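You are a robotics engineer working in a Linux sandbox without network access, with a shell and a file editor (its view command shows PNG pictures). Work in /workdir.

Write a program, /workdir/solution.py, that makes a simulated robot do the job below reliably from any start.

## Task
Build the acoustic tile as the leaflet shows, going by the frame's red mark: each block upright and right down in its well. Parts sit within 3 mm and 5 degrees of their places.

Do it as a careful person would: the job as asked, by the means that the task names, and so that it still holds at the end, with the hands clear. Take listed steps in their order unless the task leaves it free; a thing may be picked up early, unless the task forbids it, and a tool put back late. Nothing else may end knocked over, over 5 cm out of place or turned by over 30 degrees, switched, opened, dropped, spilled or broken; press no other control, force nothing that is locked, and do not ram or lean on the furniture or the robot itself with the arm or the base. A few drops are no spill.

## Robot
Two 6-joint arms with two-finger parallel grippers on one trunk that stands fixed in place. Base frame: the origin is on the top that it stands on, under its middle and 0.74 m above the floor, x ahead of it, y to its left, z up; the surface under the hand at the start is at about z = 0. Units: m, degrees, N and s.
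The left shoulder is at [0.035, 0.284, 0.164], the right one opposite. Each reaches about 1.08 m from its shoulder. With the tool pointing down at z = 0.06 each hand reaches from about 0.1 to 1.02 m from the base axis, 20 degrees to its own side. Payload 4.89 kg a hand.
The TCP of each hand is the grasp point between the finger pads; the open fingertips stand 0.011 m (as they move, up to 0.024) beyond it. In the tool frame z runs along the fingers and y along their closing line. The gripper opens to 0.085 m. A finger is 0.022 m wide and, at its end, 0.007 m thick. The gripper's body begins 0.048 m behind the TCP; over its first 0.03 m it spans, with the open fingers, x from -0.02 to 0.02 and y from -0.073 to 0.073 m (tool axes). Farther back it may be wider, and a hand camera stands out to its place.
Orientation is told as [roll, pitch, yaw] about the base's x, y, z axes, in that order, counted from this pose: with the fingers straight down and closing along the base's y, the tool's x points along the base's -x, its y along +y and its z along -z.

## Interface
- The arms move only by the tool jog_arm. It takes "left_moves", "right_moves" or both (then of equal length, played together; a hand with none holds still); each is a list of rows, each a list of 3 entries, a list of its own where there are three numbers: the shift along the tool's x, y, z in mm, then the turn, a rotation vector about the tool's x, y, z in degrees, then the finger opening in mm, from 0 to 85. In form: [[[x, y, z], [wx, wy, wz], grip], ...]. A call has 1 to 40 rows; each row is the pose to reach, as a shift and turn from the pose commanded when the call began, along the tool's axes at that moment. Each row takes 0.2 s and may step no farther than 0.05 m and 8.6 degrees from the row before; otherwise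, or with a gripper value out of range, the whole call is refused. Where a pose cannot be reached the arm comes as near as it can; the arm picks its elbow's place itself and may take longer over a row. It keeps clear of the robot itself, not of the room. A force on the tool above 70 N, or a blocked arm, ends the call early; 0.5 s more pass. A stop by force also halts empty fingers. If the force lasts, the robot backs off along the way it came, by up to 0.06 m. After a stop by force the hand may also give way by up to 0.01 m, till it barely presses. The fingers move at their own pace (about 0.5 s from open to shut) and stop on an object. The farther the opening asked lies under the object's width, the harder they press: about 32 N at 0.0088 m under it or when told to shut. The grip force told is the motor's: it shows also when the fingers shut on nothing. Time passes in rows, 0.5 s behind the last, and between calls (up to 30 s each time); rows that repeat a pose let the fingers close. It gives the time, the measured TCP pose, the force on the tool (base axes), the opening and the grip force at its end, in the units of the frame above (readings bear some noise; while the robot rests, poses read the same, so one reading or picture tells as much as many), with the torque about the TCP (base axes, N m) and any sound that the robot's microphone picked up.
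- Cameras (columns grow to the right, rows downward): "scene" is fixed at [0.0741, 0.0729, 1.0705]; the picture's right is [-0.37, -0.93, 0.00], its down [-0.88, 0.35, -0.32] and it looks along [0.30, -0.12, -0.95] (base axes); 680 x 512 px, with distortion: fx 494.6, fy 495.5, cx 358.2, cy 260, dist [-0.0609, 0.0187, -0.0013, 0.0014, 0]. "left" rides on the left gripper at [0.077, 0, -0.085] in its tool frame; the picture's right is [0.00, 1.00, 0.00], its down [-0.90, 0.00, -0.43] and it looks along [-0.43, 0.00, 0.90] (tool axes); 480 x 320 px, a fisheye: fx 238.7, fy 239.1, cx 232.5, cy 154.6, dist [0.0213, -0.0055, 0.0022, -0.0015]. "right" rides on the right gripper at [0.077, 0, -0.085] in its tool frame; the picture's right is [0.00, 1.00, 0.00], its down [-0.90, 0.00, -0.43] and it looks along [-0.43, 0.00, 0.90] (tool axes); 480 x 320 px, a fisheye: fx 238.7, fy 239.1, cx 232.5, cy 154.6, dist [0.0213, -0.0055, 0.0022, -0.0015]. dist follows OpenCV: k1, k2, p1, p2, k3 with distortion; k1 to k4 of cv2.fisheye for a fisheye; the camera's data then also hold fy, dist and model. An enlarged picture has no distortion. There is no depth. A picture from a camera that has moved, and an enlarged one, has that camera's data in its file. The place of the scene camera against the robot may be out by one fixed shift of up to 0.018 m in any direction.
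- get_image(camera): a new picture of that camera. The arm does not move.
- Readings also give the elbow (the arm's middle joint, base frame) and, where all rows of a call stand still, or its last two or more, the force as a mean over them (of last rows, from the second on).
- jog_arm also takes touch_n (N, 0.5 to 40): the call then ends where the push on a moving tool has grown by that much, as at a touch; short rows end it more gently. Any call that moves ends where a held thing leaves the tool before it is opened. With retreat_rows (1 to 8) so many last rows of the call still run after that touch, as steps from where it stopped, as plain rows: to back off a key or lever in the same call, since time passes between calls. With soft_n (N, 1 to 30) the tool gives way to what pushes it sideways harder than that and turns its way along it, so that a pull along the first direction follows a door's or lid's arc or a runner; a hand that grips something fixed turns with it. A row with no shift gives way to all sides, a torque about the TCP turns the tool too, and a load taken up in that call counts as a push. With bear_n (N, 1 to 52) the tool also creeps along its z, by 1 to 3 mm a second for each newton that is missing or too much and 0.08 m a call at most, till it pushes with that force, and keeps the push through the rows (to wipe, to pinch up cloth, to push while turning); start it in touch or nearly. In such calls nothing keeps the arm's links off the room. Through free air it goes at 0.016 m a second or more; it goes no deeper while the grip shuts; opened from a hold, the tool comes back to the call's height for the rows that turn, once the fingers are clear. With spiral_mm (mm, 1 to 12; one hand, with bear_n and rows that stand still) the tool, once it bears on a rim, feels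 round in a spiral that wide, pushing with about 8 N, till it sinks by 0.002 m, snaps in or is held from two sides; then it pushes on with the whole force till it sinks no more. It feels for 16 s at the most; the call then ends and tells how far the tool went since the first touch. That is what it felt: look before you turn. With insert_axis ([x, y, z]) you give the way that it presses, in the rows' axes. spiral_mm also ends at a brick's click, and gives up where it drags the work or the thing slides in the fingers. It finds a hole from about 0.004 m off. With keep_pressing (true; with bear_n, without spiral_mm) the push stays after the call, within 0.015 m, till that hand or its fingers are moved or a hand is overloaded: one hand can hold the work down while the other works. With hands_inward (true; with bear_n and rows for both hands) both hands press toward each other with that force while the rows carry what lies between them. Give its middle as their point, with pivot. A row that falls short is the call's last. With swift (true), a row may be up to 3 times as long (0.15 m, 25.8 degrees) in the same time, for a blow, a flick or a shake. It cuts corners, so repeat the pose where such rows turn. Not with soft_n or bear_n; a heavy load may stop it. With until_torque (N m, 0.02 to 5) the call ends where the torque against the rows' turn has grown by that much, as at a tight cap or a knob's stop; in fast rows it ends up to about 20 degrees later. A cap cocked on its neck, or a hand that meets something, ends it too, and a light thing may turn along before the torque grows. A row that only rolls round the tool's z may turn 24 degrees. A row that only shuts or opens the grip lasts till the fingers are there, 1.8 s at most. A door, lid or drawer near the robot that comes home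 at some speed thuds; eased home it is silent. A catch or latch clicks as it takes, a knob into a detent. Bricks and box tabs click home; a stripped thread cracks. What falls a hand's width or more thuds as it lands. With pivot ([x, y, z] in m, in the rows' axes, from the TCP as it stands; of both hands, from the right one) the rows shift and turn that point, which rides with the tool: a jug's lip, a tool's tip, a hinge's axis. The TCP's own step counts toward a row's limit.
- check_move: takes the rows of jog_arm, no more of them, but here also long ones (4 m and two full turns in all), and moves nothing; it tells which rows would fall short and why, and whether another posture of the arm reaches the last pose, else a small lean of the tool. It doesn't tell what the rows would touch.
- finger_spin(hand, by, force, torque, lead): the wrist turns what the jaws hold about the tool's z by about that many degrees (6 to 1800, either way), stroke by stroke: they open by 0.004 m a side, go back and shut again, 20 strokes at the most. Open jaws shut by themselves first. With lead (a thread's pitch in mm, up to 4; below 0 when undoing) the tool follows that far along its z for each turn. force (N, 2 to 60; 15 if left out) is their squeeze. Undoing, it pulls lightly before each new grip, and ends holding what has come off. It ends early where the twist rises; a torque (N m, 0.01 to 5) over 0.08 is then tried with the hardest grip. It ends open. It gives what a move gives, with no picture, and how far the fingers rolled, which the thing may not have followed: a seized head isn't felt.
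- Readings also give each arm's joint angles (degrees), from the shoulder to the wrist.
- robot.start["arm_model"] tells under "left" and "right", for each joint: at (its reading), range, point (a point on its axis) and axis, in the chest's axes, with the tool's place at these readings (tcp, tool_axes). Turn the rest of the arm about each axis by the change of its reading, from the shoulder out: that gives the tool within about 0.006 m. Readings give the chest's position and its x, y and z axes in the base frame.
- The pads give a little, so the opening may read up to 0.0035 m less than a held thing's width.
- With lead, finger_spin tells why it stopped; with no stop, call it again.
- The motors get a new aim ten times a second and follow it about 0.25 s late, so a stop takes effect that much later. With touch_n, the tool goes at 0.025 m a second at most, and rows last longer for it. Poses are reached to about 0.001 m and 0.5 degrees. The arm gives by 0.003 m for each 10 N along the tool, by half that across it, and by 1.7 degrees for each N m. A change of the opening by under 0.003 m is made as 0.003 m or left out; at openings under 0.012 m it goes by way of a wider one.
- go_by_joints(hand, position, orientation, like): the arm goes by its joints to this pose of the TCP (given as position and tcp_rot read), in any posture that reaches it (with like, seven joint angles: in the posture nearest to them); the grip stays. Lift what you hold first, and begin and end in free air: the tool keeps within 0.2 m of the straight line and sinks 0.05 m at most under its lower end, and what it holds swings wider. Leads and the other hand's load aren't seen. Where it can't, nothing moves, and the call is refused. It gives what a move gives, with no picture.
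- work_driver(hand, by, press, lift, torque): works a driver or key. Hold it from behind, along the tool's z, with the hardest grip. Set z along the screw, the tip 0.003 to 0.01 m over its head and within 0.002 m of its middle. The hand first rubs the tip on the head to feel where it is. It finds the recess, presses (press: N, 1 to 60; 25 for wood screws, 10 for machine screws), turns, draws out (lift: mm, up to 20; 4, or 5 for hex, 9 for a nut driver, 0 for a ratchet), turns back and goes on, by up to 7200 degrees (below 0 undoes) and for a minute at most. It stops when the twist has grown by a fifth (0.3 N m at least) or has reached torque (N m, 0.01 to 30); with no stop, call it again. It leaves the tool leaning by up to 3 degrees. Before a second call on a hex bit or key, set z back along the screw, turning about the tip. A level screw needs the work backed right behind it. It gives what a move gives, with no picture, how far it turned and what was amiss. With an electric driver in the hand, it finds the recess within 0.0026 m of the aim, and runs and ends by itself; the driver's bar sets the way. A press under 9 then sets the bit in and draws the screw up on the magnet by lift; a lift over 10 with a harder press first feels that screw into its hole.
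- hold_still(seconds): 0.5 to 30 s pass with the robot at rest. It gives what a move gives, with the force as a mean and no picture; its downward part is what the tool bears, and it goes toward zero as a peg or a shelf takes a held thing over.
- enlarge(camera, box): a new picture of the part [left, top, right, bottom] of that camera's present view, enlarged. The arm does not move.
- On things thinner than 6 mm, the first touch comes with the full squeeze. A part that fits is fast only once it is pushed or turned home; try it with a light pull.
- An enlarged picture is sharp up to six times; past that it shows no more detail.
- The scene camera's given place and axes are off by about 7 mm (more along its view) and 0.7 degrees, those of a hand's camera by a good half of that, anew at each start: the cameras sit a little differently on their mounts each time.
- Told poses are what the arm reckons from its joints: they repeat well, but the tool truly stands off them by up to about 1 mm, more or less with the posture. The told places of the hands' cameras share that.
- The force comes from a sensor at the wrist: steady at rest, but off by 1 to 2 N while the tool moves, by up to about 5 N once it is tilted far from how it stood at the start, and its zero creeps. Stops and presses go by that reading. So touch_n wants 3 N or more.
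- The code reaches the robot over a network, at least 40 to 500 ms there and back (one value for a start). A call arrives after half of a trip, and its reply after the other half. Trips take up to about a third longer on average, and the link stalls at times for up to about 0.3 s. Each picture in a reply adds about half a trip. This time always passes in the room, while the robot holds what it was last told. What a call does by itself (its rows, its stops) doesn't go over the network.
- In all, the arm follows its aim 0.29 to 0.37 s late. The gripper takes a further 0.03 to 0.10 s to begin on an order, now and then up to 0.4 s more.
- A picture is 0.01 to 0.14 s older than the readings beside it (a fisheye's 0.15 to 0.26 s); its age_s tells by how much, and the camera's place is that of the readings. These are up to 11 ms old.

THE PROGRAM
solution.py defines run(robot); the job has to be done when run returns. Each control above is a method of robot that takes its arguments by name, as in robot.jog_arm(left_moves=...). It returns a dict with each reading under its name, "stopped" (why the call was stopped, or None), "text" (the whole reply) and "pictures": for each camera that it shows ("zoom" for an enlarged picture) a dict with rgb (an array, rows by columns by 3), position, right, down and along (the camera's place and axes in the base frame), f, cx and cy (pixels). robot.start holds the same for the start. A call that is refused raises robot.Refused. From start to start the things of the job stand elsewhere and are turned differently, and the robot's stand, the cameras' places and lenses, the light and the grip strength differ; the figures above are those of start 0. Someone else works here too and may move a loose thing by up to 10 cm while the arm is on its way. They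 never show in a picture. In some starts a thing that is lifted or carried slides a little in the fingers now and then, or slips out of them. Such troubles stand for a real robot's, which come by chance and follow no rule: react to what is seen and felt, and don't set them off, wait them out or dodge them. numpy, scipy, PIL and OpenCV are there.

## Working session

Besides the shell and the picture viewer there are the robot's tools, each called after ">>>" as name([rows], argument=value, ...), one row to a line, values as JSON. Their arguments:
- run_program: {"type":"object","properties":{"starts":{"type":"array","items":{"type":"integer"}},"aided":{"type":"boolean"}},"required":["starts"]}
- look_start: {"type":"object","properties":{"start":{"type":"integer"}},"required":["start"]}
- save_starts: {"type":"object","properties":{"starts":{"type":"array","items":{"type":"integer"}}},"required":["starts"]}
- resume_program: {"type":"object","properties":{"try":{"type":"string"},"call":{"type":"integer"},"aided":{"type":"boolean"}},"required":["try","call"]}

Start 0 reads:
clock: 0.0
left_position: [0.5258, 0.196, 0.2665]
left_tcp_rot: [0.0, 0.0, 0.0]
left_contact_force: [0.0, 0.0, 0.0]
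left_torque: [0.0, 0.0, 0.0]
left_finger_gap: 0.0852
left_gripper_force: 0.2
left_joint angles: [10.6, 2.1, 0.0, 99.7, 101.8, 90.0, 10.6]
left_elbow: [0.0739, 0.4098, 0.589]
right_position: [0.6082, -0.3125, 0.3319]
right_tcp_rot: [0.0, 0.0, -0.1]
right_contact_force: [0.0, 0.0, 0.0]
right_torque: [0.0, 0.0, 0.0]
right_finger_gap: 0.0852
right_gripper_force: 0.1
right_joint angles: [-2.8, 6.9, 0.0, 84.9, 91.7, 90.0, -2.7]
right_elbow: [0.111, -0.416, 0.5861]
chest position: [-0.0001, -0.0002, 0.1642]
chest axes: [[1.0, -0.0004, 0.0], [0.0004, 1.0, 0.0], [0.0, 0.0, 1.0]]
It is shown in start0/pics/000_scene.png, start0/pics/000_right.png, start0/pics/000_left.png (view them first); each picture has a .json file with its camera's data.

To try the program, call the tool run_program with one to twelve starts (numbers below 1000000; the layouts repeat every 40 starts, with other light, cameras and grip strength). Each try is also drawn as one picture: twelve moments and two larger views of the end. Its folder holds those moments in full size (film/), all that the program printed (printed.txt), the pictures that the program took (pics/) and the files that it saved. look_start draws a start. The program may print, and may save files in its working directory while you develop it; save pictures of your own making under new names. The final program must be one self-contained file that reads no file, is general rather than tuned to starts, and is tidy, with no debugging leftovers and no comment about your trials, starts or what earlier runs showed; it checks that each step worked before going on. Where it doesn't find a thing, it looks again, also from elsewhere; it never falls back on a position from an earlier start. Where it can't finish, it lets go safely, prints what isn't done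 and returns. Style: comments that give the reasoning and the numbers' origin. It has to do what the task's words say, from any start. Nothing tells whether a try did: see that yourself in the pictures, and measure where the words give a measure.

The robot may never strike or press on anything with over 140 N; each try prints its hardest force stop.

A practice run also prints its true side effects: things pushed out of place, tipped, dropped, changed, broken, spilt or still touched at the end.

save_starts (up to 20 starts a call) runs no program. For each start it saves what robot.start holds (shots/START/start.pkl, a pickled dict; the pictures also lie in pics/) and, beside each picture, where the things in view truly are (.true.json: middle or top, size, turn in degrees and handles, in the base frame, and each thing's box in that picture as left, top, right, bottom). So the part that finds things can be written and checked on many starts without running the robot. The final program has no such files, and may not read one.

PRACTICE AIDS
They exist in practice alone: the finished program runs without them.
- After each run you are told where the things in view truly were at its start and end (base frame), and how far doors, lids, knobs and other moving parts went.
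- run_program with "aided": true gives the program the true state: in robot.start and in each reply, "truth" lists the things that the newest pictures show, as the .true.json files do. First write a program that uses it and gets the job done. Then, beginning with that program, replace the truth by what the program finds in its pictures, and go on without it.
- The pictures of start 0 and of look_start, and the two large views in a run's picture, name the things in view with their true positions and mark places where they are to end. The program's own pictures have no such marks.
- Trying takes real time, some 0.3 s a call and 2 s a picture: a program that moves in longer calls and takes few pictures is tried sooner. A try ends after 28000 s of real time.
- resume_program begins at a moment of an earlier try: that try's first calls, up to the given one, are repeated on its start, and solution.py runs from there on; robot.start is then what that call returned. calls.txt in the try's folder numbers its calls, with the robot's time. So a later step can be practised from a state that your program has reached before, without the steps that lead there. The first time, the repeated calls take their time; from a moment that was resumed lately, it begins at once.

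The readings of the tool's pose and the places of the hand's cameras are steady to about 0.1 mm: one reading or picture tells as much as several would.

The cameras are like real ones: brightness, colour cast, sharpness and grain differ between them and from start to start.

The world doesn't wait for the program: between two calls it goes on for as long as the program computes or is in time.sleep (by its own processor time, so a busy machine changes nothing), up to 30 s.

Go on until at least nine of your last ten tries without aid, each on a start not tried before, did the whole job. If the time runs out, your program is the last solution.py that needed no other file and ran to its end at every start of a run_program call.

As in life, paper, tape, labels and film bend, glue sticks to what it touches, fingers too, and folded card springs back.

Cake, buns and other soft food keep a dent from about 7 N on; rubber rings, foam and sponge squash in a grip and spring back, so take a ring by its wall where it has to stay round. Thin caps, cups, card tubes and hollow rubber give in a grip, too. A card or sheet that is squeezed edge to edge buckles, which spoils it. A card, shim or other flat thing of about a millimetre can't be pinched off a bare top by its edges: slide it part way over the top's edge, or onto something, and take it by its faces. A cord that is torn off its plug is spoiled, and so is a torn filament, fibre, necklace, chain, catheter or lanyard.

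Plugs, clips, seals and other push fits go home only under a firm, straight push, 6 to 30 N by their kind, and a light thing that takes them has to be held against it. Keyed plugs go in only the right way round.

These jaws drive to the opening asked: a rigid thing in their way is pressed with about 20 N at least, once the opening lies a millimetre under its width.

```bash
cd /workdir; ls -laR . | head -50; for f in start0/pics/*.json; do echo $f; cat $f; echo; done; nproc; free -g; python3 -c "import cv2,scipy,numpy;print(cv2.__version__,scipy.__version__,numpy.__version__)"; python3 --version
```

```text
.:
total 16
drwxr-xr-x  4 agent agent 4096 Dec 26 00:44 .
drwxr-xr-x 22 root  root  4096 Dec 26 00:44 ..
drwxr-xr-x  2 agent agent 4096 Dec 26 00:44 pics
drwxr-xr-x  3 agent agent 4096 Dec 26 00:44 start0

./pics:
total 8
drwxr-xr-x 2 agent agent 4096 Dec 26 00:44 .
drwxr-xr-x 4 agent agent 4096 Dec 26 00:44 ..

./start0:
total 12
drwxr-xr-x 3 agent agent 4096 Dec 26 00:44 .
drwxr-xr-x 4 agent agent 4096 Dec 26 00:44 ..
drwxr-xr-x 2 agent agent 4096 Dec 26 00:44 pics

./start0/pics:
total 976
drwxr-xr-x 2 agent agent   4096 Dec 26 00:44 .
drwxr-xr-x 3 agent agent   4096 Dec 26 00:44 ..
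-rw-r--r-- 1 agent agent    274 Jan  1  1970 000_left.json
-rw-r--r-- 1 agent agent 226485 Jan  1  1970 000_left.png
-rw-r--r-- 1 agent agent    274 Jan  1  1970 000_right.json
-rw-r--r-- 1 agent agent 222266 Jan  1  1970 000_right.png
-rw-r--r-- 1 agent agent    277 Jan  1  1970 000_scene.json
-rw-r--r-- 1 agent agent 523846 Jan  1  1970 000_scene.png
start0/pics/000_left.json
{"position": [0.4491, 0.1963, 0.3517], "right": [0.0006, 1.0, -0.0011], "down": [0.9026, -0.0001, 0.4305], "along": [0.4305, -0.0013, -0.9026], "f": 238.7, "cx": 232.5, "cy": 154.6, "fy": 239.1, "dist": [0.0213, -0.0055, 0.0022, -0.0015], "model": "fisheye", "age_s": 0.163}
start0/pics/000_right.json
{"position": [0.5315, -0.3132, 0.4161], "right": [0.0005, 1.0, -0.0007], "down": [0.9025, -0.0002, 0.4306], "along": [0.4306, -0.0008, -0.9025], "f": 238.7, "cx": 232.5, "cy": 154.6, "fy": 239.1, "dist": [0.0213, -0.0055, 0.0022, -0.0015], "model": "fisheye", "age_s": 0.22}
start0/pics/000_scene.json
{"position": [0.0741, 0.0729, 1.0705], "right": [-0.3728, -0.9279, 0.0], "down": [-0.878, 0.3527, -0.3235], "along": [0.3002, -0.1206, -0.9462], "f": 494.6, "cx": 358.2, "cy": 260.0, "fy": 495.5, "dist": [-0.0609, 0.0187, -0.0013, 0.0014, 0], "model": "radial", "age_s": 0.097}
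2
               total        used        free      shared  buff/cache   available
Mem:               3           0           3           0           0           3
Swap:              0           0           0
4.12.0 1.16.1 2.3.5
Python 3.13.15
```

View /workdir/start0/pics/000_scene.png

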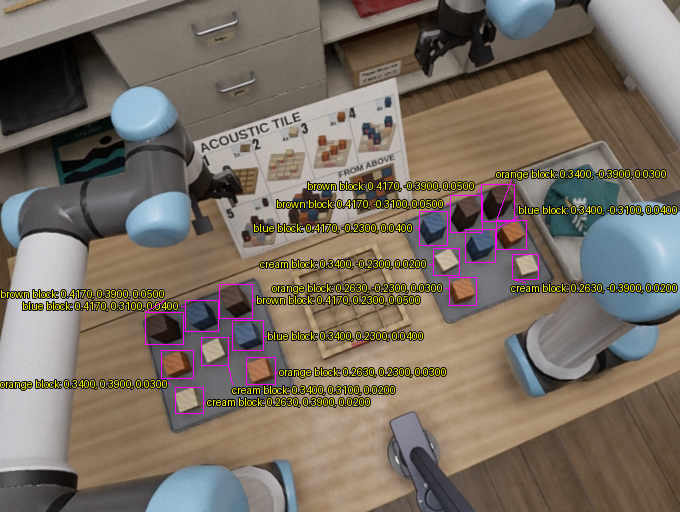

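View /workdir/start0/pics/000_left.png

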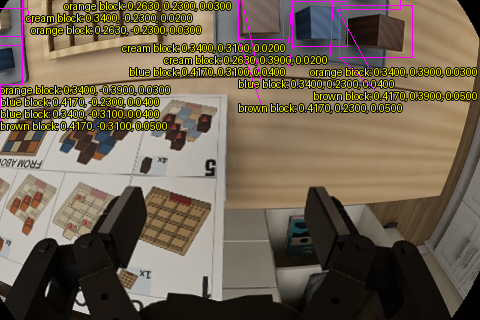

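View /workdir/start0/pics/000_right.png

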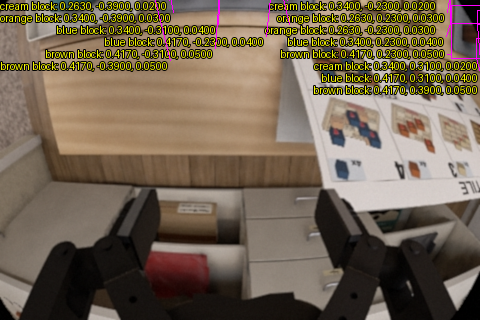

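>>> save_starts(starts=[0,1,2,3,4,5,6,7,8,9,10,11,12,13,14,15,16,17,18,19])

```text
shots/0: start.pkl, pics/000_scene.true.json, pics/000_right.true.json, pics/000_left.true.json
shots/1: start.pkl, pics/000_scene.true.json, pics/000_right.true.json, pics/000_left.true.json
shots/2: start.pkl, pics/000_scene.true.json, pics/000_right.true.json, pics/000_left.true.json
shots/3: start.pkl, pics/000_scene.true.json, pics/000_right.true.json, pics/000_left.true.json
shots/4: start.pkl, pics/000_scene.true.json, pics/000_right.true.json, pics/000_left.true.json
shots/5: start.pkl, pics/000_scene.true.json, pics/000_right.true.json, pics/000_left.true.json
shots/6: start.pkl, pics/000_scene.true.json, pics/000_right.true.json, pics/000_left.true.json
shots/7: start.pkl, pics/000_scene.true.json, pics/000_right.true.json, pics/000_left.true.json
shots/8: start.pkl, pics/000_scene.true.json, pics/000_right.true.json, pics/000_left.true.json
shots/9: start.pkl, pics/000_scene.true.json, pics/000_right.true.json, pics/000_left.true.json
shots/10: start.pkl, pics/000_scene.true.json, pics/000_right.true.json, pics/000_left.true.json
shots/11: start.pkl, pics/000_scene.true.json, pics/000_right.true.json, pics/000_left.true.json
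shots/12: start.pkl, pics/000_scene.true.json, pics/000_right.true.json, pics/000_left.true.json
shots/13: start.pkl, pics/000_scene.true.json, pics/000_right.true.json, pics/000_left.true.json
shots/14: start.pkl, pics/000_scene.true.json, pics/000_right.true.json, pics/000_left.true.json
shots/15: start.pkl, pics/000_scene.true.json, pics/000_right.true.json, pics/000_left.true.json
shots/16: start.pkl, pics/000_scene.true.json, pics/000_right.true.json, pics/000_left.true.json
shots/17: start.pkl, pics/000_scene.true.json, pics/000_right.true.json, pics/000_left.true.json
shots/18: start.pkl, pics/000_scene.true.json, pics/000_right.true.json, pics/000_left.true.json
shots/19: start.pkl, pics/000_scene.true.json, pics/000_right.true.json, pics/000_left.true.json
```

```bash
cd /workdir; ls -R shots/0; cat shots/0/pics/000_scene.true.json; echo; python3 -c "
import pickle
s=pickle.load(open('shots/0/start.pkl','rb'))
for k,v in s.items():
    if k=='pictures':
        for c,p in v.items(): print(c,{a:(b if a!='rgb' else b.shape) for a,b in p.items()})
    else: print(k,repr(v))
"
python3 -c "
import pickle,numpy as np,cv2
for g in range(5):
    ims=[pickle.load(open(f'shots/{i}/start.pkl','rb'))['pictures']['scene']['rgb'] for i in range(g*4,g*4+4)]
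    cv2.imwrite(f'/tmp/m{g}.png',np.vstack([np.hstack(ims[:2]),np.hstack(ims[2:])])[:,:,::-1])
"
```

```text
shots/0:
pics
start.pkl

shots/0/pics:
000_left.json
000_left.png
000_left.true.json
000_right.json
000_right.png
000_right.true.json
000_scene.json
000_scene.png
000_scene.true.json
{"time_s": 0.0, "things": [{"name": "cream block", "centre": [0.34, 0.31, 0.02], "size": [0.04, 0.04, 0.03], "yaw": -85.0, "tilt": 0, "foot_top_z": [0.005, 0.035], "box": [201, 337, 228, 365]}, {"name": "cream block", "centre": [0.263, 0.39, 0.02], "size": [0.04, 0.04, 0.03], "yaw": -90.0, "tilt": 0, "foot_top_z": [0.005, 0.035], "box": [175, 387, 203, 413]}, {"name": "cream block", "centre": [0.34, -0.23, 0.02], "size": [0.04, 0.04, 0.03], "yaw": -84.0, "tilt": 0, "foot_top_z": [0.005, 0.035], "box": [433, 248, 459, 275]}, {"name": "cream block", "centre": [0.263, -0.39, 0.02], "size": [0.04, 0.04, 0.03], "yaw": -95.0, "tilt": 0, "foot_top_z": [0.005, 0.035], "box": [512, 254, 538, 279]}, {"name": "orange block", "centre": [0.34, 0.39, 0.03], "size": [0.04, 0.04, 0.05], "yaw": -89.0, "tilt": 0, "foot_top_z": [0.005, 0.055], "box": [161, 350, 193, 378]}, {"name": "orange block", "centre": [0.263, 0.23, 0.03], "size": [0.04, 0.04, 0.05], "yaw": -92.0, "tilt": 0, "foot_top_z": [0.005, 0.055], "box": [246, 357, 275, 384]}, {"name": "orange block", "centre": [0.34, -0.39, 0.03], "size": [0.04, 0.04, 0.05], "yaw": -86.0, "tilt": 0, "foot_top_z": [0.005, 0.055], "box": [496, 220, 526, 249]}, {"name": "orange block", "centre": [0.263, -0.23, 0.03], "size": [0.04, 0.04, 0.05], "yaw": -94.0, "tilt": 0, "foot_top_z": [0.005, 0.055], "box": [449, 277, 476, 305]}, {"name": "blue block", "centre": [0.417, 0.31, 0.04], "size": [0.04, 0.04, 0.07], "yaw": -86.0, "tilt": 0, "foot_top_z": [0.005, 0.075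], "box": [185, 300, 218, 331]}, {"name": "blue block", "centre": [0.34, 0.23, 0.04], "size": [0.04, 0.04, 0.07], "yaw": -89.0, "tilt": 0, "foot_top_z": [0.005, 0.075], "box": [232, 320, 263, 350]}, {"name": "blue block", "centre": [0.417, -0.23, 0.04], "size": [0.04, 0.04, 0.07], "yaw": -85.0, "tilt": 0, "foot_top_z": [0.005, 0.075], "box": [419, 211, 447, 245]}, {"name": "blue block", "centre": [0.34, -0.31, 0.04], "size": [0.04, 0.04, 0.07], "yaw": -90.0, "tilt": 0, "foot_top_z": [0.005, 0.075], "box": [465, 229, 495, 262]}, {"name": "brown block", "centre": [0.417, 0.39, 0.05], "size": [0.04, 0.04, 0.09], "yaw": -91.0, "tilt": 0, "foot_top_z": [0.005, 0.095], "box": [145, 312, 183, 344]}, {"name": "brown block", "centre": [0.417, 0.23, 0.05], "size": [0.04, 0.04, 0.09], "yaw": -87.0, "tilt": 0, "foot_top_z": [0.005, 0.095], "box": [219, 284, 252, 318]}, {"name": "brown block", "centre": [0.417, -0.31, 0.05], "size": [0.04, 0.04, 0.09], "yaw": -84.0, "tilt": 0, "foot_top_z": [0.005, 0.095], "box": [450, 195, 482, 232]}, {"name": "brown block", "centre": [0.417, -0.39, 0.05], "size": [0.04, 0.04, 0.09], "yaw": -92.0, "tilt": 0, "foot_top_z": [0.005, 0.095], "box": [481, 184, 514, 221]}]}
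stopped None
text 'clock: 0.0\nleft_position: [0.5258, 0.196, 0.2665]\nleft_tcp_rot: [0.0, 0.0, 0.0]\nleft_contact_force: [0.0, 0.0, 0.0]\nleft_torque: [0.0, 0.0, 0.0]\nleft_finger_gap: 0.0852\nleft_gripper_force: 0.2\nleft_joint angles: [10.6, 2.1, 0.0, 99.7, 101.8, 90.0, 10.6]\nleft_elbow: [0.0739, 0.4098, 0.589]\nright_position: [0.6082, -0.3125, 0.3319]\nright_tcp_rot: [0.0, 0.0, -0.1]\nright_contact_force: [0.0, 0.0, 0.0]\nright_torque: [0.0, 0.0, 0.0]\nright_finger_gap: 0.0852\nright_gripper_force: 0.1\nright_joint angles: [-2.8, 6.9, 0.0, 84.9, 91.7, 90.0, -2.7]\nright_elbow: [0.111, -0.416, 0.5861]\nchest position: [-0.0001, -0.0002, 0.1642]\nchest axes: [[1.0, -0.0004, 0.0], [0.0004, 1.0, 0.0], [0.0, 0.0, 1.0]]'
clock 0.0
left_position [0.5258, 0.196, 0.2665]
left_tcp_rot [0.0, 0.0, 0.0]
left_contact_force [0.0, 0.0, 0.0]
left_torque [0.0, 0.0, 0.0]
left_finger_gap 0.0852
left_gripper_force 0.2
left_joint angles [10.6, 2.1, 0.0, 99.7, 101.8, 90.0, 10.6]
left_elbow [0.0739, 0.4098, 0.589]
right_position [0.6082, -0.3125, 0.3319]
right_tcp_rot [0.0, 0.0, -0.1]
right_contact_force [0.0, 0.0, 0.0]
right_torque [0.0, 0.0, 0.0]
right_finger_gap 0.0852
right_gripper_force 0.1
right_joint angles [-2.8, 6.9, 0.0, 84.9, 91.7, 90.0, -2.7]
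right_elbow [0.111, -0.416, 0.5861]
chest position [-0.0001, -0.0002, 0.1642]
chest axes [[1.0, -0.0004, 0.0], [0.0004, 1.0, 0.0], [0.0, 0.0, 1.0]]
scene {'position': array([0.0741, 0.0729, 1.0705]), 'right': array([-0.3728, -0.9279,  0.    ]), 'down': array([-0.878 ,  0.3527, -0.3235]), 'along': array([ 0.3002, -0.1206, -0.9462]), 'f': 494.6, 'cx': 358.2, 'cy': 260.0, 'fy': 495.5, 'dist': array([-0.0609,  0.0187, -0.0013,  0.0014,  0.    ]), 'model': 'radial', 'age_s': 0.097, 'rgb': (512, 680, 3)}
right {'position': array([ 0.5315, -0.3132,  0.4161]), 'right': array([ 5.e-04,  1.e+00, -7.e-04]), 'down': array([ 9.025e-01, -2.000e-04,  4.306e-01]), 'along': array([ 4.306e-01, -8.000e-04, -9.025e-01]), 'f': 238.7, 'cx': 232.5, 'cy': 154.6, 'fy': 239.1, 'dist': array([ 0.0213, -0.0055,  0.0022, -0.0015]), 'model': 'fisheye', 'age_s': 0.22, 'rgb': (320, 480, 3)}
left {'position': array([0.4491, 0.1963, 0.3517]), 'right': array([ 6.0e-04,  1.0e+00, -1.1e-03]), 'down': array([ 9.026e-01, -1.000e-04,  4.305e-01]), 'along': array([ 0.4305, -0.0013, -0.9026]), 'f': 238.7, 'cx': 232.5, 'cy': 154.6, 'fy': 239.1, 'dist': array([ 0.0213, -0.0055,  0.0022, -0.0015]), 'model': 'fisheye', 'age_s': 0.163, 'rgb': (320, 480, 3)}
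arm_model {'left': {'at': [10.62, 2.06, 0.0, 99.73, 101.76, 89.97, 10.6], 'range': [[-170.0, 170.0], [-95.0, 112.0], [0.0, 0.0], [2.0, 164.0], [-66.0, 273.0], [-170.0, 170.0], [-175.0, 175.0]], 'point': [[0.06, 0.42, 0.0], [0.0346, 0.2844, 0.0], [0.0346, 0.2844, 0.0], [0.0737, 0.4103, 0.4248], [0.4509, 0.3396, 0.3447], [0.4275, 0.2147, 0.3447], [0.5257, 0.1962, 0.2446]], 'axis': [[0.0, 0.0, -1.0], [0.1844, 0.9829, 0.0], [0.0, 0.0, 0.0], [0.1844, 0.9829, 0.0], [-0.1844, -0.9829, 0.0], [0.9829, -0.1844, -0.0005], [0.0006, 0.0005, 1.0]], 'slides': [False, False, False, False, False, False, False], 'tcp': [0.5256, 0.1962, 0.1026], 'tool_axes': [[-1.0, 0.0003, 0.0006], [0.0003, 1.0, -0.0005], [-0.0006, -0.0005, -1.0]]}, 'right': {'at': [-2.76, 6.88, 0.0, 84.87, 91.73, 90.01, -2.73], 'range': [[-170.0, 170.0], [-95.0, 112.0], [0.0, 0.0], [2.0, 164.0], [-66.0, 273.0], [-170.0, 170.0], [-175.0, 175.0]], 'point': [[0.06, -0.42, 0.0], [0.0666, -0.2822, 0.0], [0.0666, -0.2822, 0.0], [0.1112, -0.4155, 0.422], [0.5025, -0.4343, 0.41], [0.5086, -0.3075, 0.41], [0.6085, -0.3123, 0.31]], 'axis': [[0.0, 0.0, 1.0], [0.0482, 0.9988, 0.0], [0.0, 0.0, 0.0], [0.0482, 0.9988, 0.0], [-0.0482, -0.9988, 0.0], [-0.9988, 0.0482, 0.0003], [-0.0003, -0.0001, -1.0]], 'slides': [False, False, False, False, False, False, False], 'tcp': [0.6084, -0.3123, 0.168], 'tool_axes': [[-1.0, 0.0005, 0.0003], [0.0005, 1.0, -0.0001], [-0.0003, -0.0001, -1.0]]}}
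```

>>> save_starts(starts=[20,21,22,23,24,25,26,27,28,29,30,31,32,33,34,35,36,37,38,39])

```text
shots/20: start.pkl, pics/000_scene.true.json, pics/000_right.true.json, pics/000_left.true.json
shots/21: start.pkl, pics/000_scene.true.json, pics/000_right.true.json, pics/000_left.true.json
shots/22: start.pkl, pics/000_scene.true.json, pics/000_right.true.json, pics/000_left.true.json
shots/23: start.pkl, pics/000_scene.true.json, pics/000_right.true.json, pics/000_left.true.json
shots/24: start.pkl, pics/000_scene.true.json, pics/000_right.true.json, pics/000_left.true.json
shots/25: start.pkl, pics/000_scene.true.json, pics/000_right.true.json, pics/000_left.true.json
shots/26: start.pkl, pics/000_scene.true.json, pics/000_right.true.json, pics/000_left.true.json
shots/27: start.pkl, pics/000_scene.true.json, pics/000_right.true.json, pics/000_left.true.json
shots/28: start.pkl, pics/000_scene.true.json, pics/000_right.true.json, pics/000_left.true.json
shots/29: start.pkl, pics/000_scene.true.json, pics/000_right.true.json, pics/000_left.true.json
shots/30: start.pkl, pics/000_scene.true.json, pics/000_right.true.json, pics/000_left.true.json
shots/31: start.pkl, pics/000_scene.true.json, pics/000_right.true.json, pics/000_left.true.json
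shots/32: start.pkl, pics/000_scene.true.json, pics/000_right.true.json, pics/000_left.true.json
shots/33: start.pkl, pics/000_scene.true.json, pics/000_right.true.json, pics/000_left.true.json
shots/34: start.pkl, pics/000_scene.true.json, pics/000_right.true.json, pics/000_left.true.json
shots/35: start.pkl, pics/000_scene.true.json, pics/000_right.true.json, pics/000_left.true.json
shots/36: start.pkl, pics/000_scene.true.json, pics/000_right.true.json, pics/000_left.true.json
shots/37: start.pkl, pics/000_scene.true.json, pics/000_right.true.json, pics/000_left.true.json
shots/38: start.pkl, pics/000_scene.true.json, pics/000_right.true.json, pics/000_left.true.json
shots/39: start.pkl, pics/000_scene.true.json, pics/000_right.true.json, pics/000_left.true.json
```

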